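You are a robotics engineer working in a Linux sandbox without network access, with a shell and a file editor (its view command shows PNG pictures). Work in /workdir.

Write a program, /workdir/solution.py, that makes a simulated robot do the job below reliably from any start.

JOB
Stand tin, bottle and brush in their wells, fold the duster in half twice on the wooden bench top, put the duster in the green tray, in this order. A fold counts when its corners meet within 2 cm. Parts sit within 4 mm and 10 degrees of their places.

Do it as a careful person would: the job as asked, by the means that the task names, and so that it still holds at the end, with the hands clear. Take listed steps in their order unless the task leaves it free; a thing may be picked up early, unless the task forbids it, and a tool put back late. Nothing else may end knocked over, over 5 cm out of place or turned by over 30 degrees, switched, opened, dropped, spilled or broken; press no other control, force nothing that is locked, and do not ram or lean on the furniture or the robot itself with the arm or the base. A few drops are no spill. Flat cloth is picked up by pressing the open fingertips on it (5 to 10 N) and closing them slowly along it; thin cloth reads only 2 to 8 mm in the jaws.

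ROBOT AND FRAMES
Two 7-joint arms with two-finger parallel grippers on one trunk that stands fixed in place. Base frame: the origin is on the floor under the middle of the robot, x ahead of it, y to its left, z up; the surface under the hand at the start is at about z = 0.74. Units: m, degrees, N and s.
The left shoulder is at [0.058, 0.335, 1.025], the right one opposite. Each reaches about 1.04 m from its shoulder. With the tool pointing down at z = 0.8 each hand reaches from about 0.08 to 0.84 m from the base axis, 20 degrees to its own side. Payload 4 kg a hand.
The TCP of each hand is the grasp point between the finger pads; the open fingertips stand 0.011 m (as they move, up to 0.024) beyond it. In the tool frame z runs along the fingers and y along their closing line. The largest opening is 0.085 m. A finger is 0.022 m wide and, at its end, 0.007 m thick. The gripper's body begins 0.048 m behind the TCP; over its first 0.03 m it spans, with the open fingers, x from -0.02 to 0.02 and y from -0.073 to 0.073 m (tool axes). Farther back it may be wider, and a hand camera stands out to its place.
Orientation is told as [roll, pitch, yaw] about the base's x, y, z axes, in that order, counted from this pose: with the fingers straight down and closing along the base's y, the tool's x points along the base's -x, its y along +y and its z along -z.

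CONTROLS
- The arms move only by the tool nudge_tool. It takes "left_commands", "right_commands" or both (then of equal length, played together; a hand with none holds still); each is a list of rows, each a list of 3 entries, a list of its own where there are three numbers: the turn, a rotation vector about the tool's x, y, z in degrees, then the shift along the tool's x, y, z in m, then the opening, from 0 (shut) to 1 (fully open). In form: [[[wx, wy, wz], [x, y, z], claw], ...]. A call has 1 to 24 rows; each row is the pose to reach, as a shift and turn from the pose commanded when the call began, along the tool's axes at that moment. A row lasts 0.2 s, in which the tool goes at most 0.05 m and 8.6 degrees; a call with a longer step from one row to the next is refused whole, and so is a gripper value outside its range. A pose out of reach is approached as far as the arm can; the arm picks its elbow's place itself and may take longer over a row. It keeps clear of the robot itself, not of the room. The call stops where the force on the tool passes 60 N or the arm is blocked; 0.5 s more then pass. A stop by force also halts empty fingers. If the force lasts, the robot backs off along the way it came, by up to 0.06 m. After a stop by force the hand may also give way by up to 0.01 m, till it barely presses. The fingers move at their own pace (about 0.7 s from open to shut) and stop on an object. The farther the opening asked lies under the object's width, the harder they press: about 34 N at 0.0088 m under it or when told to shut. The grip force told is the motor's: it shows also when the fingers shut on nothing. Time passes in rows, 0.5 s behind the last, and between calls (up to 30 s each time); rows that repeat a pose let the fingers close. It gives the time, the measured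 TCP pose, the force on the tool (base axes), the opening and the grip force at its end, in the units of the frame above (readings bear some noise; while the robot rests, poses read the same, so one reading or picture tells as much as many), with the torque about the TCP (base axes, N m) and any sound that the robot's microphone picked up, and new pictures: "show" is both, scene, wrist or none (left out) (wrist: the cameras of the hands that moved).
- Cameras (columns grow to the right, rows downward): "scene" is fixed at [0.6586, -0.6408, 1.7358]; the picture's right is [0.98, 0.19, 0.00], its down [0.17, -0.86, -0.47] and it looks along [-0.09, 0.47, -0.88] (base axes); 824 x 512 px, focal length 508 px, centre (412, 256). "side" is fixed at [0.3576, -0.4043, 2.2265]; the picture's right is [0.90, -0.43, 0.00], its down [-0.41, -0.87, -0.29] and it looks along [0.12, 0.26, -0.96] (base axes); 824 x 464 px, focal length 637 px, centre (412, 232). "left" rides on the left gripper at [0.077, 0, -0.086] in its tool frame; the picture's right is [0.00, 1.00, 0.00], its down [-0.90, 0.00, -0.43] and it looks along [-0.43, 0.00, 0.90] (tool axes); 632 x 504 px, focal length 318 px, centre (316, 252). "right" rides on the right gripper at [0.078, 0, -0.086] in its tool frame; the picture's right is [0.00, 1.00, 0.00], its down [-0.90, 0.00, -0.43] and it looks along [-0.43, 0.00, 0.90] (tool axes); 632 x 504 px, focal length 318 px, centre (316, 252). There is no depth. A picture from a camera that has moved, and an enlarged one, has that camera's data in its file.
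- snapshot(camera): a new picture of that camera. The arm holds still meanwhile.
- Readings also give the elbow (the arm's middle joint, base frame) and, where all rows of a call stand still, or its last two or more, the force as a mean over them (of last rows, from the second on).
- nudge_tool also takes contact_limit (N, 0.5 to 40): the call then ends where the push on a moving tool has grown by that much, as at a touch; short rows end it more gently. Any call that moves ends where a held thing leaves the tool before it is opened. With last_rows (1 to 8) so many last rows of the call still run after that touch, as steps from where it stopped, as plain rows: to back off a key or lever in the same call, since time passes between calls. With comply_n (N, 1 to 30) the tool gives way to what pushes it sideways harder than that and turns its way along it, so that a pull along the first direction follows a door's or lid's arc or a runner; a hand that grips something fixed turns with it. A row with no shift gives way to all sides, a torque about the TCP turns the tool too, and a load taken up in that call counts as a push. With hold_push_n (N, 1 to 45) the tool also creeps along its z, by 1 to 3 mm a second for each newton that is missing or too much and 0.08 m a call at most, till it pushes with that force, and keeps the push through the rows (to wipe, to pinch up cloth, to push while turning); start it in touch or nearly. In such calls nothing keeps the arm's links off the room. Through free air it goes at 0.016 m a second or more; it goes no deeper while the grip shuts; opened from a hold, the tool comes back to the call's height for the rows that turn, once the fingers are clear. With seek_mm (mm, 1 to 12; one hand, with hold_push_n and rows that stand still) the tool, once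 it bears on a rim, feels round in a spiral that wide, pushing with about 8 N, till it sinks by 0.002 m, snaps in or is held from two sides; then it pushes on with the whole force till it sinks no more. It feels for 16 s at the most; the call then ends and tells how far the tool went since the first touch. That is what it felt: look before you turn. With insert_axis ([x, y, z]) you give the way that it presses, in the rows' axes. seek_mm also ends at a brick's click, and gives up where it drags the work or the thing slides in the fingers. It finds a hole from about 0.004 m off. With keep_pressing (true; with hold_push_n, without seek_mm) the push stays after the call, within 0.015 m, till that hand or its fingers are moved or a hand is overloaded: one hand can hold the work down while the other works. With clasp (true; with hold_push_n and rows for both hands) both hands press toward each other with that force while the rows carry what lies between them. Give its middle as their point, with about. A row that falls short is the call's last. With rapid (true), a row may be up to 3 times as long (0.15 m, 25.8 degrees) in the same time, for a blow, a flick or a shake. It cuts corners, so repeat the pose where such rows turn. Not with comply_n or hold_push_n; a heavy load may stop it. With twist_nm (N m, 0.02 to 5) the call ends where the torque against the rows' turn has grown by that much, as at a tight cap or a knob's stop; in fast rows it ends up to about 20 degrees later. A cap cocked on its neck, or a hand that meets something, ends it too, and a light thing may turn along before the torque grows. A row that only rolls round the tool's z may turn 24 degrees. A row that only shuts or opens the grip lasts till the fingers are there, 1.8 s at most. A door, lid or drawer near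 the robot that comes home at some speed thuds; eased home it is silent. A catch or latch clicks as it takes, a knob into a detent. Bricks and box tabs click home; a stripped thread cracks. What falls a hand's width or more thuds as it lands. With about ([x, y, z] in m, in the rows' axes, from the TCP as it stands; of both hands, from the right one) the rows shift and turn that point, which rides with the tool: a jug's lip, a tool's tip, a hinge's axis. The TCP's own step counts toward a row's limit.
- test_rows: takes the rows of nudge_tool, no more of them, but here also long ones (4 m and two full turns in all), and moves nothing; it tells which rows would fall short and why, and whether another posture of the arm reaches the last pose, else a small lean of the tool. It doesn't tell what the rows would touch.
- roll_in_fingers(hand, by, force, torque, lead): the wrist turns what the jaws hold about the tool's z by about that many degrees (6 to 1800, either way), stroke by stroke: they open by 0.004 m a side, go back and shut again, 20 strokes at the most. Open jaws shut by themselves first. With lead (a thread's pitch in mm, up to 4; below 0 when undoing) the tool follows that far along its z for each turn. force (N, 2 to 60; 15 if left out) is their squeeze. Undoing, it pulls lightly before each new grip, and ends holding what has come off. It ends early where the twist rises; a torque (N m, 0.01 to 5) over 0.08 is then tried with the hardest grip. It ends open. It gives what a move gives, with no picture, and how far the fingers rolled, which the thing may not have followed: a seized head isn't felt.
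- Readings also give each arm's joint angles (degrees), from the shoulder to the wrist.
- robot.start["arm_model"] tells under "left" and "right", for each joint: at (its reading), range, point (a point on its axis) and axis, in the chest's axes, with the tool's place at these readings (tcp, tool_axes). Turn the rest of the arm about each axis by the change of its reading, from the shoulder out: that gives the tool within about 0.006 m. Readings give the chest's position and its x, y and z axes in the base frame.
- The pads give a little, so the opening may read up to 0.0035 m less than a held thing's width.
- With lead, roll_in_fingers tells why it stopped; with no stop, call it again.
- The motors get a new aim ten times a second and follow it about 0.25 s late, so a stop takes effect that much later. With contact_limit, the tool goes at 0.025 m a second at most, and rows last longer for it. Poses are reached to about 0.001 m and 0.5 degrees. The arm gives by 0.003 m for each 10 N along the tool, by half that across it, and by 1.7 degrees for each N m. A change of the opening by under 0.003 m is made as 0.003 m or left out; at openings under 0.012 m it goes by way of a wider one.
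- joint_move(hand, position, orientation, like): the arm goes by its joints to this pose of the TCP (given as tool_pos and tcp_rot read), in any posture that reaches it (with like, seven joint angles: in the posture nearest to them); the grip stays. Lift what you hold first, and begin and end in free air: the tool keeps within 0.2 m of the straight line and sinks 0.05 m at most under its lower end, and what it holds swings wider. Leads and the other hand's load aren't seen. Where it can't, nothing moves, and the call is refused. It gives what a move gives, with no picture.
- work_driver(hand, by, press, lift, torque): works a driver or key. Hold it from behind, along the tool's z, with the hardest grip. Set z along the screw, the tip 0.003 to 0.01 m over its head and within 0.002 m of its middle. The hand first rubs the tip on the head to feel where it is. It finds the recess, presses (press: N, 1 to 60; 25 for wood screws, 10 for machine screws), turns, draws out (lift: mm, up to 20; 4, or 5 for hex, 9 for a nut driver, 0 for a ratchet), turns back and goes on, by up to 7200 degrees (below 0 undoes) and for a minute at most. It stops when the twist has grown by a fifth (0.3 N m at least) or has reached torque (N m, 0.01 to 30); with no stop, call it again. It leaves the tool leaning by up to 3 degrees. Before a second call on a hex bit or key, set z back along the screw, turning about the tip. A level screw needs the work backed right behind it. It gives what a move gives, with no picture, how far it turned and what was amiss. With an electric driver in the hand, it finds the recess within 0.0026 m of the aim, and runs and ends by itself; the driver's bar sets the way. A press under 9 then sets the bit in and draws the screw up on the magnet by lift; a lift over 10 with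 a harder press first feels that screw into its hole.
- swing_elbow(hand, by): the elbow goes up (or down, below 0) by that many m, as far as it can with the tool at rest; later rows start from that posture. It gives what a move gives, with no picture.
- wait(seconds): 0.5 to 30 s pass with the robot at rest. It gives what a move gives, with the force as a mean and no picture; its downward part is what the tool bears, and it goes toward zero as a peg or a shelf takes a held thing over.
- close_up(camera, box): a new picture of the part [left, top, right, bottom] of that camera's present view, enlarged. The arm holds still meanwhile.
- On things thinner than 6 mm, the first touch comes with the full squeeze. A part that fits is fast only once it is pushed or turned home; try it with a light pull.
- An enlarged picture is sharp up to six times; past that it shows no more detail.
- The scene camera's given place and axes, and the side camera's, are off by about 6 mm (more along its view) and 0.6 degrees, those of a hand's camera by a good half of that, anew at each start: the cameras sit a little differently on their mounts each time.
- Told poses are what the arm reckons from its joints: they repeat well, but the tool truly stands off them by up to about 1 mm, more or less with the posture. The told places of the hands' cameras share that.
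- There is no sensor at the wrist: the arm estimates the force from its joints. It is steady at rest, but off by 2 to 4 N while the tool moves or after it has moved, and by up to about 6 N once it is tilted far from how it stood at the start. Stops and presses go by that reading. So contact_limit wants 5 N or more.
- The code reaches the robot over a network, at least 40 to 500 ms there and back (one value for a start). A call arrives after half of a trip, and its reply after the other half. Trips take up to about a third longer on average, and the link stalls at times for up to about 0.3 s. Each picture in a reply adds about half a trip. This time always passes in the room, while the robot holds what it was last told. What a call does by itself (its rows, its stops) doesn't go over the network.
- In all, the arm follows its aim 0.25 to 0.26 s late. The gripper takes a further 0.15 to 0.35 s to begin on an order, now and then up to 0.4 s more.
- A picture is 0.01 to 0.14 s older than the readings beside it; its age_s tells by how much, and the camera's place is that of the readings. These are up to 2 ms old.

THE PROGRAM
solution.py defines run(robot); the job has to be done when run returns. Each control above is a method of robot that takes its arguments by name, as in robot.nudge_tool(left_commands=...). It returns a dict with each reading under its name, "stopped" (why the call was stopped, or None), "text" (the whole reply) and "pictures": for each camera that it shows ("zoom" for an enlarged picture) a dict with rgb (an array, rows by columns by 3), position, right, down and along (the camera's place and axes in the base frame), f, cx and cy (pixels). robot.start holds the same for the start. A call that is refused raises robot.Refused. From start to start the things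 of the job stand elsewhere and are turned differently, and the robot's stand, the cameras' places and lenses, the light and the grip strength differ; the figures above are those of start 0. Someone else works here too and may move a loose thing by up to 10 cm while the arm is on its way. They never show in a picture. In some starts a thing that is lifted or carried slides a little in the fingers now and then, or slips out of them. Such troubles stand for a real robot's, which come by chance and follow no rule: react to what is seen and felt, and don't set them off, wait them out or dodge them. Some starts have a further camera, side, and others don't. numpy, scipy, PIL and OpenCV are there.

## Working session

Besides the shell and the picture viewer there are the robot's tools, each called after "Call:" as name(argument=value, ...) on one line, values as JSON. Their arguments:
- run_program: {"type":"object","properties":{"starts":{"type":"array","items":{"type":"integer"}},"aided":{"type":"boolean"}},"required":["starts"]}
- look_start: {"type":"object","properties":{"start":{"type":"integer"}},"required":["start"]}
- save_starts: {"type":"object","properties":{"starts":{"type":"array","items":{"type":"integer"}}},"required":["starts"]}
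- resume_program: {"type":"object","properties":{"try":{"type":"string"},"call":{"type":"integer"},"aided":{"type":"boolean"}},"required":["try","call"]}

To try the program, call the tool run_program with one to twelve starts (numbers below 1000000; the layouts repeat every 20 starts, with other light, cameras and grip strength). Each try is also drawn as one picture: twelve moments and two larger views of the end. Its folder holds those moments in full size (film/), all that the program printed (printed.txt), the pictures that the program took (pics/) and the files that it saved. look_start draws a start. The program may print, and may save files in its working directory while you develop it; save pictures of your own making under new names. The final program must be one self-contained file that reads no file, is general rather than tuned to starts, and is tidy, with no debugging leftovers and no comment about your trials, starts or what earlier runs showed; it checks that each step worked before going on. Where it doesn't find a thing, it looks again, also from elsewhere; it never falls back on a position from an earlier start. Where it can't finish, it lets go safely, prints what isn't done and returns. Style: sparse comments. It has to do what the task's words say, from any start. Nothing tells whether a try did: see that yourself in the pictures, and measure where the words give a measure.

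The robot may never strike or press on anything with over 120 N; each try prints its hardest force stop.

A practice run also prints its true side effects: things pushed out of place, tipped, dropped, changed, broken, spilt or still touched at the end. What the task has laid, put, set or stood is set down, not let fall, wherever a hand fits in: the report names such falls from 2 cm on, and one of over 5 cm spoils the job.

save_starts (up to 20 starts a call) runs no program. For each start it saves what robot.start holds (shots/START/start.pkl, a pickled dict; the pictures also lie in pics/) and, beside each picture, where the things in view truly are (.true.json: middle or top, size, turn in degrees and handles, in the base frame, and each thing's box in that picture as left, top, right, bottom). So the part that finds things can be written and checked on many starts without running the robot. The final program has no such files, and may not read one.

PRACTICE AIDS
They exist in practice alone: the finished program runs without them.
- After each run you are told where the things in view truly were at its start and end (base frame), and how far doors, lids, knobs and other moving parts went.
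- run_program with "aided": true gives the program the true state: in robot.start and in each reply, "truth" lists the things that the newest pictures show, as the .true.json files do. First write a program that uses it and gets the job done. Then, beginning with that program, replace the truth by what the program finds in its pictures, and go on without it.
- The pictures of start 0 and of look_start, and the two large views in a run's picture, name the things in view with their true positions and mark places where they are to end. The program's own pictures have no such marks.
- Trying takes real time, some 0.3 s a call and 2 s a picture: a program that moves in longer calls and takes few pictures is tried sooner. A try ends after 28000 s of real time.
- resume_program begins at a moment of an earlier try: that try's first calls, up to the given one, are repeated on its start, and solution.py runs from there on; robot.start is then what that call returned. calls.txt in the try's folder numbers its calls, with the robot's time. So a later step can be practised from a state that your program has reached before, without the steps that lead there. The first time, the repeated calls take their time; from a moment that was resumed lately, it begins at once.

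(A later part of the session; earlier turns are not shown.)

```bash
cd /workdir && sed -n 1,700p solution.py
```

```text
from contextlib import suppress
from functools import cached_property
from itertools import product

import cv2
import numpy as np
from scipy.ndimage import binary_fill_holes, binary_opening, label
from scipy.optimize import least_squares, minimize
from scipy.spatial.transform import Rotation

X, Y, Z = np.eye(3)
DOWN = np.diag([-1.0, 1.0, -1.0])
HANDS = ('left', 'right')
SIGN = {'left': 1, 'right': -1}
JAWS = 0.085
BENCH = 0.74
SIDE = 0.315
ONE_RIDGE, FOUR_LAYERS = 0.0012, 0.0022
SAFE = 0.89
HOVER = 0.1
SLIDE = 0.033
ELBOW_UP, ELBOW_OUT = [0, 5, 0, 100, 0, 75, 0], [20, 45, -52, 90, 60, 65, -90]
TOP_SIZE = np.array([0.472, 0.848])


def unit(v):
    v = np.asarray(v, float)
    return v / np.linalg.norm(v)


def heading(degrees):
    return np.array([np.cos(np.radians(degrees)), np.sin(np.radians(degrees)), 0.0])


def bearing(v):
    return float(np.degrees(np.arctan2(v[1], v[0])))


def wrap(degrees, period=360):
    return (degrees + period / 2) % period - period / 2


def at(p, z):
    return np.array([p[0], p[1], z], float)


def spin(rotvec):
    return Rotation.from_rotvec(rotvec, degrees=True).as_matrix()


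def azimuth(hand, p):
    return bearing(np.asarray(p) - [0.06, 0.33 * SIGN[hand], 0])


class Pose:
    """A hand's place, its yaw, the lean of its fingers (degrees, toward a level direction) and its opening."""
    FIELDS = ('p', 'yaw', 'lean', 'gap')

    def __init__(self, p, yaw, lean=(0, 0, 0), gap=JAWS):
        self.p, self.yaw, self.lean, self.gap = np.array(p, float), yaw, np.array(lean, float), gap

    def but(self, **changes):
        return Pose(**{**{k: getattr(self, k) for k in self.FIELDS}, **changes})

    def moved(self, shift):
        return self.but(p=self.p + shift)

    def backed(self, distance):
        return self.moved(-distance * self.axes[:, 2])

    def toward(self, other, t):
        return Pose(*(getattr(self, k) * (1 - t) + getattr(other, k) * t for k in self.FIELDS))

    @cached_property
    def axes(self):
        return spin(np.cross(self.lean, Z)) @ spin(Z * self.yaw) @ DOWN


class Arms:
    def __init__(self, robot):
        self.robot = robot
        self.state = dict(robot.start)
        self.gap = {h: JAWS if self.state[h + '_gripper_force'] < 5 else 0.0 for h in HANDS}

    def call(self, name, **arguments):
        reply = getattr(self.robot, name)(**arguments)
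        self.state.update(reply)
        return reply

    def width(self, hand):
        return self.state[hand + '_width']

    def pose(self, hand):
        p = np.array(self.state[hand + '_tool_pos'])
        axes = Rotation.from_euler('xyz', self.state[hand + '_tcp_rot'], degrees=True).as_matrix() @ DOWN
        level = at(axes[:, 2], 0)
        size = np.linalg.norm(level)
        lean = level / max(size, 1e-9) * np.degrees(np.arctan2(size, -axes[2, 2]))
        yaw = bearing(-(spin(np.cross(lean, Z)).T @ axes)[:, 0])
        rough = azimuth(hand, p) + SIGN[hand] * (180 - self.state[hand + '_joint angles'][6])
        return Pose(p, rough + wrap(yaw - rough), lean, self.gap[hand])

    def is_at(self, hand, pose):
        now = self.pose(hand)
        return np.linalg.norm(now.p - pose.p) < 0.01 and np.linalg.norm(now.axes - pose.axes) < 0.1

    def trace(self, start, poses, step=0.045, turn=8.0):
        rows = []
        for end in poses:
            angle = abs(end.yaw - start.yaw) + np.linalg.norm(end.lean - start.lean)
            count = max(1, int(np.ceil(max(np.linalg.norm(end.p - start.p) / step, angle / turn))))
            rows += [start.toward(end, (i + 1) / count) for i in range(count)]
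            start = end
        return rows

    def commands(self, hand, rows):
        now = self.pose(hand)
        back = now.axes.T
        return [[Rotation.from_matrix(back @ row.axes).as_rotvec(degrees=True).tolist(),
                 (back @ (row.p - now.p)).tolist(), float(np.clip(row.gap / JAWS, 0, 1))] for row in rows]

    def play(self, tracks, **options):
        """Run rows for one hand or both, in as many calls as it takes; gives why they were stopped, if they were."""
        count = max(map(len, tracks.values()))
        tracks = {h: rows + rows[-1:] * (count - len(rows)) for h, rows in tracks.items()}
        for first in range(0, count, 22):
            lead = max(len(self.trace(self.pose(h), [rows[first]], 0.048, 8.3)) for h, rows in tracks.items())
            if lead > 3:
                return 'the arm fell short'
            part = {h: [self.pose(h).toward(rows[first], i / lead) for i in range(1, lead)] + rows[first:first + 22]
                    for h, rows in tracks.items()}
            commands = {h + '_commands': self.commands(h, rows) for h, rows in part.items()}
            self.gap.update({h: rows[-1].gap for h, rows in part.items()})
            stopped = self.call('nudge_tool', **commands, **options)['stopped']
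            if stopped:
                return stopped
        return None

    def move(self, hand, *poses, step=0.045, turn=8.0, **options):
        return self.play({hand: self.trace(self.pose(hand), poses, step, turn)}, **options)

    def move_both(self, *pairs, step=0.045):
        tracks = {h: [] for h in HANDS}
        last = {h: self.pose(h) for h in HANDS}
        for pair in pairs:
            count = max(len(self.trace(last[h], [pair[h]], step)) for h in HANDS)
            for h in HANDS:
                tracks[h] += [last[h].toward(pair[h], (i + 1) / count) for i in range(count)]
            last = pair
        return self.play(tracks)

    def snap(self, camera):
        return self.call('snapshot', camera=camera)['pictures'][camera]


class View:
    """A picture with its camera's true place and its pixels sorted by colour."""

    def __init__(self, picture, mount=np.zeros(6), gains=1.0):
        axes = np.array([picture[k] for k in ('right', 'down', 'along')]).T
        self.place = picture['position'] + axes @ mount[:3]
        self.axes = axes @ spin(mount[3:])
        self.focal = picture['f']
        self.centre = np.array([picture['cx'], picture['cy']]) - 0.5
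        self.raw, self.gains, self.numbered = picture['rgb'], gains, {}

    @cached_property
    def rgb(self):
        return cv2.GaussianBlur(self.raw.astype(np.float32), (0, 0), 0.7) * np.float32(self.gains)

    @cached_property
    def colours(self):
        hue, sat, value = cv2.split(cv2.cvtColor(self.rgb, cv2.COLOR_RGB2HSV))
        lit = value > 40
        green = (value > 20) & (hue > 70) & (hue < 170) & (sat > 0.2)
        grey = (sat < 0.38) & ~green
        blue = lit & (hue > 185) & (hue < 250) & (sat > 0.15)
        # The duster's sheen dulls and reddens what stands on it.
        dulled = (cv2.blur(np.float32(blue), (61, 61)) > 0.25) & (abs(wrap(hue - 7)) < 17) & (sat > 0.28)
        return {'red': lit & (abs(wrap(hue)) < 15) & (sat > 0.45),
                'orange': lit & ((hue > 16) & (hue < np.where(sat > 0.68, 33, 28.5)) & (sat > 0.6) | dulled),
                'wood': lit & (hue > 27) & (hue < 38) & (sat > 0.39) & (sat < 0.62),
                'yellow': lit & (hue > 37.5) & (hue < 64) & (sat > 0.57),
                'glare': (value > 150) & grey | lit & (abs(wrap(hue)) < np.where(value > 130, 24, 28)),
                'dark': grey & (value < 125), 'blue': blue, 'green': green, 'grey': grey}

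    def patches(self, colour):
        """Numbered patches of a colour, lettering filled in, but for those that the picture's edge cuts."""
        if colour not in self.numbered:
            numbers, _ = label(binary_fill_holes(binary_opening(self.colours[colour], np.ones((2, 2)))))
            cut = np.r_[numbers[0], numbers[-1], numbers[:, 0], numbers[:, -1]]
            self.numbered[colour] = numbers * ~np.isin(numbers, cut)
        return self.numbered[colour]

    def has(self, colour, pixels):
        return sample(np.float32(self.colours[colour]), pixels) > 0.5

    def project(self, points):
        local = (np.asarray(points) - self.place) @ self.axes
        return local[..., :2] / np.maximum(local[..., 2:], 1e-3) * self.focal + self.centre

    def onto(self, pixels, z):
        flat = (np.asarray(pixels) - self.centre) / self.focal
        rays = flat @ self.axes[:, :2].T + self.axes[:, 2]
        return self.place + rays * (z - self.place[2]) / np.minimum(rays[..., 2:], -1e-3)

    def covers(self, pixels):
        return ((pixels > 2) & (pixels < np.array(self.raw.shape[1::-1]) - 3)).all(-1)

    def contrast(self, edges, offsets):
        """Colour change across projected edge pieces, at offsets along their normals."""
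        along = edges[:, 1] - edges[:, 0]
        normals = along[:, ::-1] * [1, -1] / (np.linalg.norm(along, axis=1, keepdims=True) + 1e-9)
        spots = edges.mean(1)[:, None] + normals[:, None] * offsets[:, None]
        step = sample(self.rgb, spots + normals[:, None] * 0.7) - sample(self.rgb, spots - normals[:, None] * 0.7)
        return np.linalg.norm(step, axis=2) * self.covers(spots), normals


def sample(image, pixels):
    pixels = np.float32(pixels)
    return cv2.remap(image, pixels[..., 0], pixels[..., 1], cv2.INTER_LINEAR)


def pieces(start, end, count):
    points = np.linspace(start, end, count + 1)
    return np.stack([points[:-1], points[1:]], 1)


def ring(radius, z, count=24):
    angles = np.linspace(0, 2 * np.pi, count + 1)
    return np.stack([radius * np.cos(angles), radius * np.sin(angles), np.full(count + 1, z)], 1)


def fit_edges(view, edges, guess, spread, spans):
    """Move a model's projected edges onto those of the picture; also gives which pieces found theirs."""
    found = guess
    for span in spans:
        offsets = np.arange(-span, span + 0.1, 0.25)
        now = edges(found)
        strength, normals = view.contrast(now, offsets)
        peak = (strength * np.exp(-(offsets / span) ** 2 / 2)).argmax(1)
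        top = strength[np.arange(len(peak)), peak]
        near = np.maximum(strength - 0.7 * top[:, None], 0) * (abs(offsets - offsets[peak][:, None]) < 1.6)
        target = now.mean(1) + normals * ((near @ offsets) / (near.sum(1) + 1e-9))[:, None]
        weight = np.clip(top / 12 - 0.3, 0, 1)

        def misses(params):
            return np.r_[((edges(params).mean(1) - target) * normals).sum(1) * weight, 0.2 * (params - guess) / spread]

        result = least_squares(misses, found, loss='cauchy', f_scale=span / 5, x_scale=spread)
        found = result.x
    return found, (weight > 0.3) & (abs(result.fun[:len(weight)]) < 0.8 * weight)


def pad_edges(width):
    one = np.concatenate([pieces([9.6, 7.7, 6], [9.7, 7.7, -23], 12), pieces([9.6, 2.5, 6], [9.9, 2.3, -23], 10),
                          pieces([9.6, 7.2, 9.15], [9.6, 3, 9.15], 6), pieces([9.8, 7.2, -25.85], [9.8, 3, -25.85], 6),
                          pieces([-12.5, 0.9, -25], [-12.3, 0.8, 4], 14), pieces([6, 0.8, 12.1], [-6, 0.8, 12.1], 8)])
    one = one / 1000 + [0, width / 2, 0]
    return np.concatenate([one, one * [1, -1, 1]])


def camera_mount(picture, pose, width):
    """How far a hand's camera sits off its told place, from where it sees the open finger pads."""
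    pads = pose.p + pad_edges(width) @ pose.axes.T
    told = View(picture)

    def score(shift):
        strength, _ = told.contrast(told.project(pads - told.axes @ shift), np.array([-1.5, 0, 1.5]))
        return np.sqrt(strength.max(1)).sum()

    steps = np.arange(-6, 7) * 0.0015
    shift = max(product(steps, steps, steps * 2), key=score)
    mount, _ = fit_edges(told, lambda m: View(picture, m).project(pads), np.r_[shift, 0, 0, 0],
                         np.repeat([0.004, 0.15], 3), (4, 3, 2, 2))
    return mount


def white_balance(view):
    """Channel gains that give the wood its standard colour."""
    grid = np.stack(np.meshgrid(np.arange(0.39, 0.68, 0.005), np.arange(-0.33, 0.28, 0.005), BENCH), -1)[:, :, 0]
    colours = sample(view.rgb, view.project(grid)).reshape(-1, 3)
    red, green, blue = colours.T
    wood = (red > 70) & (red > green) & (green > 1.15 * blue) & (blue > 0.3 * red)
    return np.array([200, 155, 100]) / np.median(colours[wood], 0) if wood.sum() > 100 else 1.0


def best_rectangle(votes, size, z, yaws):
    """Centre and yaw of the level rectangle that holds most votes; votes are pairs of a view and an image."""
    cell = 0.004
    span = np.arange(-160, 161) * cell
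    flat = np.stack(np.meshgrid(span, span, 0), -1)[:, :, 0]
    best = (-np.inf,)
    for yaw in yaws:
        grid = flat @ spin(Z * yaw).T + [0.53, -0.03, z]
        plan = sum(sample(np.float32(image), view.project(grid)) for view, image in votes)
        total = cv2.boxFilter(plan, -1, tuple(int(s / cell / 2) * 2 + 1 for s in size), normalize=False,
                              borderType=cv2.BORDER_CONSTANT)
        if total.max() > best[0]:
            best = total.max(), grid.reshape(-1, 3)[total.argmax()], yaw
    return best[1:]


def find_bench(views):
    votes = [(v, v.colours['wood'] - 0.5 * (v.colours['grey'] & (v.rgb[..., 1] > 110))) for v in views]
    centre, _ = best_rectangle(votes, TOP_SIZE, BENCH, [0])
    return centre[:2] - TOP_SIZE / 2, centre[:2] + TOP_SIZE / 2


class Tray:
    HALF = np.array([0.1425, 0.1005])
    FLOOR, DECK, RIM = 0.004, 0.02, 0.0247

    def __init__(self, x, y, yaw):
        self.origin, self.yaw, self.axes = np.array([x, y, BENCH]), yaw, spin(Z * yaw)

    def point(self, local):
        return self.origin + np.asarray(local) @ self.axes.T

    def local(self, points):
        return (np.asarray(points) - self.origin) @ self.axes

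    def well(self, item):
        return self.point([0.1019, item.well, self.FLOOR])

    @property
    def middle(self):
        return self.point([-0.04, 0, self.FLOOR])

    def distance(self, points):
        """How far points are from the walls and the deck."""
        local = self.local(points)
        outside = (abs(local[:, :2]) - self.HALF).max(1)
        level = np.where(outside > 0, outside, np.minimum(-outside - 0.003, 0.062 - local[:, 0]))
        return np.hypot(np.maximum(level, 0), np.maximum(local[:, 2] - self.RIM, 0))

    def outline(self, eye, margin=0.0):
        """The four sides as seen from eye, in the tray's axes."""
        sides = []
        for axis, side in product((0, 1), (1, -1)):
            ends = np.zeros((2, 3))
            ends[:, axis] = side * (self.HALF[axis] + margin)
            ends[:, 1 - axis] = np.array([1, -1]) * (self.HALF[1 - axis] - 0.008)
            ends[:, 2] = 0 if side * self.local(eye)[axis] > self.HALF[axis] else self.RIM
            sides.append(pieces(*ends, 28))
        return np.array(sides)

    def deck_edges(self, empty):
        rims = [ring(item.radius + 0.001, self.DECK) + [0.1019, item.well, 0] for item in empty]
        parts = [np.stack([rim[:-1], rim[1:]], 1) for rim in rims]
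        return np.concatenate(parts + [pieces([0.0621, -0.09, self.DECK], [0.0621, 0.09, self.DECK], 16)])

    def shows_in(self, view):
        """Whether the green in a picture ends at this outline, on two sides that meet at least."""
        inside, outside = (view.project(self.point(self.outline(view.place, d).mean(2))) for d in (-0.005, 0.005))
< truncated lines 356-407 >
...rner = pixels.min(0) - margin
        size = np.minimum(np.ptp(pixels, axis=0) + 2 * margin, 600)
        zoom = 220 / size.max()
        grid = np.stack(np.meshgrid(*(np.arange(int(s * zoom) + 1) / zoom for s in size)), -1) + corner
        own = sample(np.float32(view.patches(self.colour) > 0), grid)
        grey = sample(np.float32(view.colours['grey']), grid)
        lit = np.maximum(own, 0.8 * sample(np.float32(view.colours['glare']), grid)) if self.colour == 'red' else own
        total = own.sum()

        def mismatch(params):
            foot, axis = placing(guess + params * steps)
            slices = np.int32(((self.outline(view, foot, axis, sunk) - corner) * zoom).clip(-1e4, 1e4) * 16)
            order = 1 if (view.place - foot) @ axis > self.height / 2 else -1
            image = np.zeros(own.shape, np.uint8)
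            for points, mark in zip(slices[::order], self.marks[::order]):
                cv2.fillConvexPoly(image, cv2.convexHull(points), mark, shift=4)
            mine, pale = image == 1, image == 2
            shared = own[mine].sum()
            overlap = min(lit[mine].sum(), 5 * shared) / (mine.sum() + total - shared + 1)
            overlap *= ((slices > 0) & (slices < size * zoom * 16)).all(-1).mean()
            return 1 - overlap * (0.6 + 0.4 * (grey[pale].mean() if pale.any() else 1))

        count = len(guess)
        best = minimize(mismatch, np.zeros(count), method='Nelder-Mead', options={
            'initial_simplex': np.r_[np.zeros((1, count)), np.eye(count)], 'xatol': 0.03, 'fatol': 0.002})
        foot, axis = placing(guess + best.x * steps)
        return (1 - best.fun) * (view.covers(self.outline(view, foot, axis, sunk)).mean() > 0.97), foot, axis

    def fit_standing(self, view, foot, sunk=0.0):
        return self.fit(view, lambda p: (at(p, foot[2]), Z), foot[:2], 0.003, sunk)

    def fit_lying(self, view, spot, turn):
        def placing(p):
            return at(p, spot[2]) - heading(p[2]) * self.mark_middle, heading(p[2])

        return self.fit(view, placing, np.r_[spot[:2], turn], np.array([0.003, 0.003, 20]))

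    def fit_leaning(self, view, pixel, z, turn, tilt):
        """For a body that leans on something, with its lowest point at this height."""
        def placing(p):
            axis = spin(np.cross(Z, heading(p[2])) * p[3]) @ Z
            low = self.rings[..., 2] * axis[2] - np.linalg.norm(self.rings[..., :2], axis=2) * np.hypot(*axis[:2])
            return at(p[:2] - axis[:2] * self.mark_height, z - low.min()), axis

        foot, axis = placing([0, 0, turn, tilt])
        spot = view.onto(pixel, foot[2] + axis[2] * self.mark_height)
        return self.fit(view, placing, np.r_[spot[:2], turn, tilt], np.array([0.003, 0.003, 25, 15]))


class Item(Shape):
    """A thing for a well. tip is how high the fingertips grip it, crown what it looks like from right above."""

    def __init__(self, name, colour, slices, well, tip, crown=None):
        super().__init__(colour, slices)
        self.name, self.well, self.tip, self.crown = name, well, tip, crown
        self.foot, self.axis = None, Z

    def distance(self, points):
        along = (points - self.foot) @ self.axis
        across = np.linalg.norm(points - self.foot - along[:, None] * self.axis, axis=1)
        beside = across[:, None] - self.rings[..., 0].max(1)
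        beyond = np.maximum(along[:, None] - self.rings[..., 2].max(1), -along[:, None])
        return np.hypot(np.maximum(beside, 0), np.maximum(beyond, 0)).min(1)

    @property
    def upright(self):
        return self.tilt < 10

    @property
    def tilt(self):
        return np.degrees(np.arccos(min(self.axis[2], 1)))

    def confirm(self, view, foot, sunk=0.0):
        return max((shape.fit_standing(view, foot, sunk) for shape in (self, self.crown) if shape), key=lambda f: f[0])

    def find(self, view, ground, may_lie):
        """The best match in a picture, standing or fallen: its score, foot and axis. ground gives heights."""
        numbers = view.patches(self.colour)
        areas = np.bincount(numbers.ravel())
        fits = [self.confirm(view, self.foot) if self.foot is not None and self.upright else (0, None, Z)]
        for number in 1 + np.argsort(-areas[1:])[:4]:
            if areas[number] < 15 or max(fit[0] for fit in fits) > 0.72:
                break
            pixel = np.argwhere(numbers == number).mean(0)[::-1]
            spot = view.onto(pixel, BENCH + self.mark_height)
            z = ground(spot) or ground(view.onto(pixel, BENCH + self.radius))
            if z is None:
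                continue
            fits.append(self.fit_standing(view, at(view.onto(pixel, z + self.mark_height), z)))
            if may_lie and fits[-1][0] < 0.72:
                fits += [self.fit_lying(view, view.onto(pixel, z + self.radius), turn) for turn in range(0, 360, 45)]
            if may_lie and max(fit[0] for fit in fits) < 0.72:
                leaning = (self.fit_leaning(view, pixel, BENCH + 0.002, *start)
                           for start in product(range(0, 360, 60), (35, 70)))
                fits += [(score - 0.1, foot, axis) for score, foot, axis in leaning]
        fits = [fit for fit in fits if not fit[0] or ground(fit[1] + fit[2] * self.height / 2)]
        return max(fits, key=lambda fit: fit[0] + 0.05 * (fit[2][2] == 1) + 0.04 * (fit[2] @ self.axis > 0.9),
                   default=(0, None, Z))


def job_items():
    tin = [(24.5, 0, 24.5, 3, None), (24.5, 3, 24.5, 28, 'red'), (25, 28, 25, 36, None), (25, 36, 24.5, 36.7, 'grey'),
           (22.8, 37, 22.8, 37, 'red')]
    bottle = [(17, 0, 17, 58, 'grey'), (17, 58, 8, 69, 'grey'), (3, 83, 1.5, 98, 'yellow'), (9, 72, 9, 82, 'yellow')]
    brush = [(11, 0, 11, 30, 'orange'), (11, 30, 8.7, 51, 'orange'), (10, 51, 10, 65, None), (10, 65, 10.2, 86, 'grey')]
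    return [Item('tin', 'red', tin, -0.0618, 0.020), Item('bottle', 'yellow', bottle, 0.0102, 0.033),
            Item('brush', 'orange', brush, 0.0702, 0.023, Shape('dark', [(10, 65, 10.2, 86, 'dark')]))]


class Cloth:
    """The duster's outline on a level surface: its four corners, anticlockwise from the near left one."""

    def __init__(self, outline, z, whole):
        (x, y), size, turn = cv2.minAreaRect(np.float32(outline[:, :2]))
        self.yaw = wrap(turn, 90)
        self.size = np.array(size if abs(wrap(turn - self.yaw, 180)) < 45 else size[::-1])
        self.centre, self.axes = np.array([x, y, z]), spin(Z * self.yaw)
        local = (outline - self.centre) @ self.axes
        self.corners = outline[[(local[:, :2] @ way).argmax() for way in ((-1, 1), (-1, -1), (1, -1), (1, 1))]]
        self.fill = cv2.contourArea(np.float32(outline[:, :2])) / self.size.prod()
        self.outline, self.whole = outline, whole

    def side(self, index):
        return self.corners[index % 4], self.corners[(index + 1) % 4]

    def edge(self, start, way):
        """Where a line from start meets the outline."""
        offsets = self.outline - start
        close = (abs(offsets @ np.cross(way, Z)) < 0.025) & (offsets @ way > 0)
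        return start + way * np.median(offsets[close] @ way)

    @property
    def folds(self):
        """How often it is folded in half, or None where its outline isn't neat."""
        for folds, shares, fill in ((0, (1, 1), 0.86), (1, (0.5, 1), 0.92), (2, (0.5, 0.5), 0.85)):
            if self.fill > fill and abs(self.size - SIDE * np.array(shares) - 0.006).max() < 0.028:
                return folds
        return None

    def still_lies(self, view, ground):
        """Whether a picture shows, on each side, blue just inside this outline and none just outside it."""
        shares = ((self.outline - self.centre) @ self.axes)[:, :2] / self.size
        sides = np.c_[shares, -shares].argmax(1)
        outward = np.array([X, Y, -X, -Y])[sides] @ self.axes.T
        inside, outside = (view.project(self.outline + outward * d)[None] for d in (-0.01, 0.01))
        wrong = view.has('wood', inside) | view.has('blue', outside) & ground(self.outline + outward * 0.01)
        right = view.has('blue', inside) & view.has('wood', outside)
        wrong, right = (np.bincount(sides, found[0], 4) for found in (wrong, right))
        return right.sum() > 40 and (wrong < 15 + 0.3 * right).all()


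def find_cloth(view, ground, z):
    """The duster; it is whole where neither the picture's edge nor the fingers cut it."""
    rows, columns = np.indices(view.raw.shape[:2])
    blue = view.colours['blue'] & ground(view.onto(np.stack([columns, rows], -1), z))
    contours, _ = cv2.findContours(np.uint8(binary_opening(blue, np.ones((3, 3)))), cv2.RETR_EXTERNAL,
                                   cv2.CHAIN_APPROX_NONE)
    pixels = max(contours, key=cv2.contourArea)[:, 0] if contours else []
    if len(pixels) < 100 or cv2.contourArea(pixels) < 1000:
        return None
    whole = view.covers(pixels).all() and pixels[:, 1].max() < view.centre[1] + 0.11 * view.focal
    return Cloth(view.onto(pixels, z), z, whole)


class Trouble(Exception):
    pass


def reach(gap):
    """How far the fingertips stand beyond the TCP at this opening."""
    return np.sqrt(0.0573 ** 2 - (gap / 2 - 0.005) ** 2) - 0.0328


def hand_spheres(pose):
    half, tip = pose.gap / 2, reach(pose.gap)
    side = [[x, half + 0.004, tip - z, 0.005] for x in (-0.007, 0.007) for z in (0.004, 0.016, 0.028)]
    side += [[0, half + 0.014, tip - 0.042, 0.016], [0, 0.044 + half / 4, -0.06, 0.02], [0.085, 0.018, -0.105, 0.028]]
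    body = [[0, 0, -0.074, 0.026], [0.05, 0, -0.14, 0.035], [-0.055, 0, -0.115, 0.026]]
    body += [[0, 0, -z, 0.048] for z in (0.12, 0.17, 0.23, 0.3)]
    spheres = np.r_[side, np.array(side) * [1, -1, 1, 1], body]
    return pose.p + spheres[:, :3] @ pose.axes.T, spheres[:, 3]


def reach_left(hand, pose):
    """How far, about, a pose lies inside what the arm can take."""
    wrist = pose.p - 0.309 * pose.axes[:, 2]
    arm = wrist - [0.058, 0.335 * SIGN[hand], 1.025]
    length, twist = np.linalg.norm(arm), abs(pose.yaw - bearing(arm) - 180 * SIGN[hand])
    return min(length - 0.28, 0.718 - length, np.hypot(*wrist[:2]) - 0.165,
               (pose.lean @ arm / length + 16) * 0.002, (135 - twist) * 0.002)


def within_reach(hand, pose):
    return reach_left(hand, pose) > 0


def easy_yaw(hand, p, yaw, period=360):
    """The turn, equal to yaw but for whole periods, that lies nearest the middle of the wrist's range."""
    middle = azimuth(hand, p) + 180 * SIGN[hand]
    return middle + wrap(yaw - middle, period)


class Workplace(Arms):
    """The arms with their cameras and what these have seen."""

    def __init__(self, robot):
        super().__init__(robot)
        self.items, self.seated, self.tray, self.cloth = job_items(), [], None, None
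        self.mount, self.gains, self.taken_width = {}, {}, 0.0

    def begin(self):
        views = []
        for hand in HANDS:
            picture = self.state['pictures'][hand]
            self.mount[hand] = camera_mount(picture, self.pose(hand), self.width(hand))
            self.gains[hand] = white_balance(View(picture, self.mount[hand]))
            views.append(View(picture, self.mount[hand], self.gains[hand]))
        self.low, self.high = find_bench(views)
        for hand in HANDS:
            if self.state[hand + '_joint angles'][1] < 0:
                self.unwind(hand)
        self.move_both({h: self.lookout(h, self.station(0.24 * SIGN[h])) for h in HANDS})
        views += [self.look(hand) for hand in HANDS]
        self.low, self.high = find_bench(views)
        for view in views:
            self.spot_tray(view)
            self.spot_items(view)
        cloths = [find_cloth(view, self.on_top, BENCH) for view in views]
        self.cloth = max(filter(None, cloths), key=lambda cloth: cloth.size.prod() * cloth.fill, default=None)

    def is_twisted(self, hand):
        joints = self.state[hand + '_joint angles']
        return joints[1] < -12 or joints[5] < 0 and np.linalg.norm(self.pose(hand).lean) < 21

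    def repose(self, hand, pose, posture):
        """Take a free hand to a pose high over the top, with its arm in about this posture."""
        now = self.pose(hand)
        if now.p[2] < 0.98:
            self.move(hand, now.but(p=at(now.p, 1.0)))
        angles = Rotation.from_matrix(pose.axes @ DOWN).as_euler('xyz', degrees=True)
        with suppress(self.robot.Refused):
            self.call('joint_move', hand=hand, position=pose.p.tolist(), orientation=angles.tolist(), like=posture)

    def unwind(self, hand):
        self.repose(hand, Pose([0.36, 0.3 * SIGN[hand], 1.1], 180), ELBOW_UP)

    def station(self, y):
        return np.array([self.high[0] - 0.21, (self.low[1] + self.high[1]) / 2 + y, BENCH])

    def lookout(self, hand, spot, height=0.35):
        return Pose(at(spot - X * 0.055, BENCH + height), 180 * SIGN[hand], X * 10)

    def look(self, hand):
        return View(self.snap(hand), self.mount[hand], self.gains[hand])

    def search(self, near, found):
        """Look from over a spot, then from other places, till found accepts a picture."""
        spots = [] if near is None else [near, near + [-0.06, 0.06, 0], near - [0.03, 0.08, 0]]
        spots += [self.station(y) - X * back for back in (0, 0.12) for y in (0.26, 0, -0.26)]
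        views = (self.overlook(spot, 0.4 if index else 0.35) for index, spot in enumerate(spots))
        return any(view and found(view) for view in views)

    def overlook(self, spot, height, hands=HANDS):
        spot = at([min(spot[0], self.high[0] - 0.15), spot[1]], BENCH)
        for hand in sorted(hands, key=lambda h: np.linalg.norm(self.pose(h).p - spot) + 0.2 * self.is_parked(h)):
            pose = self.lookout(hand, spot, height)
            if within_reach(hand, pose):
                self.go(hand, pose)
                return self.look(hand)
        return None

    def on_top(self, points, margin=0.0):
        return ((points[..., :2] > self.low + margin) & (points[..., :2] < self.high - margin)).all(-1)

    def on_tray(self, points, margin=0.0):
        return (abs(self.tray.local(points)[..., :2]) < Tray.HALF + margin).all(-1)

    def ground(self, p):
        """The height of what a thing would stand on there; None off the wooden top."""
        if self.tray and self.on_tray(p):
            return BENCH + (Tray.DECK if self.tray.local(p)[0] > 0.062 else Tray.FLOOR)
        return BENCH if self.on_top(p, -0.01) else None

    def spot_tray(self, view):
        tray = find_tray(view, [item for item in self.items if item not in self.seated], self.tray)
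        self.tray = tray or self.tray
        for item in self.seated:
            item.foot = self.tray.well(item)
        return tray is not None

    def spot_items(self, view, sought=None):
        """Note where the loose items are; tells whether the sought one is among them."""
        seen = []
        for item in self.items:
```

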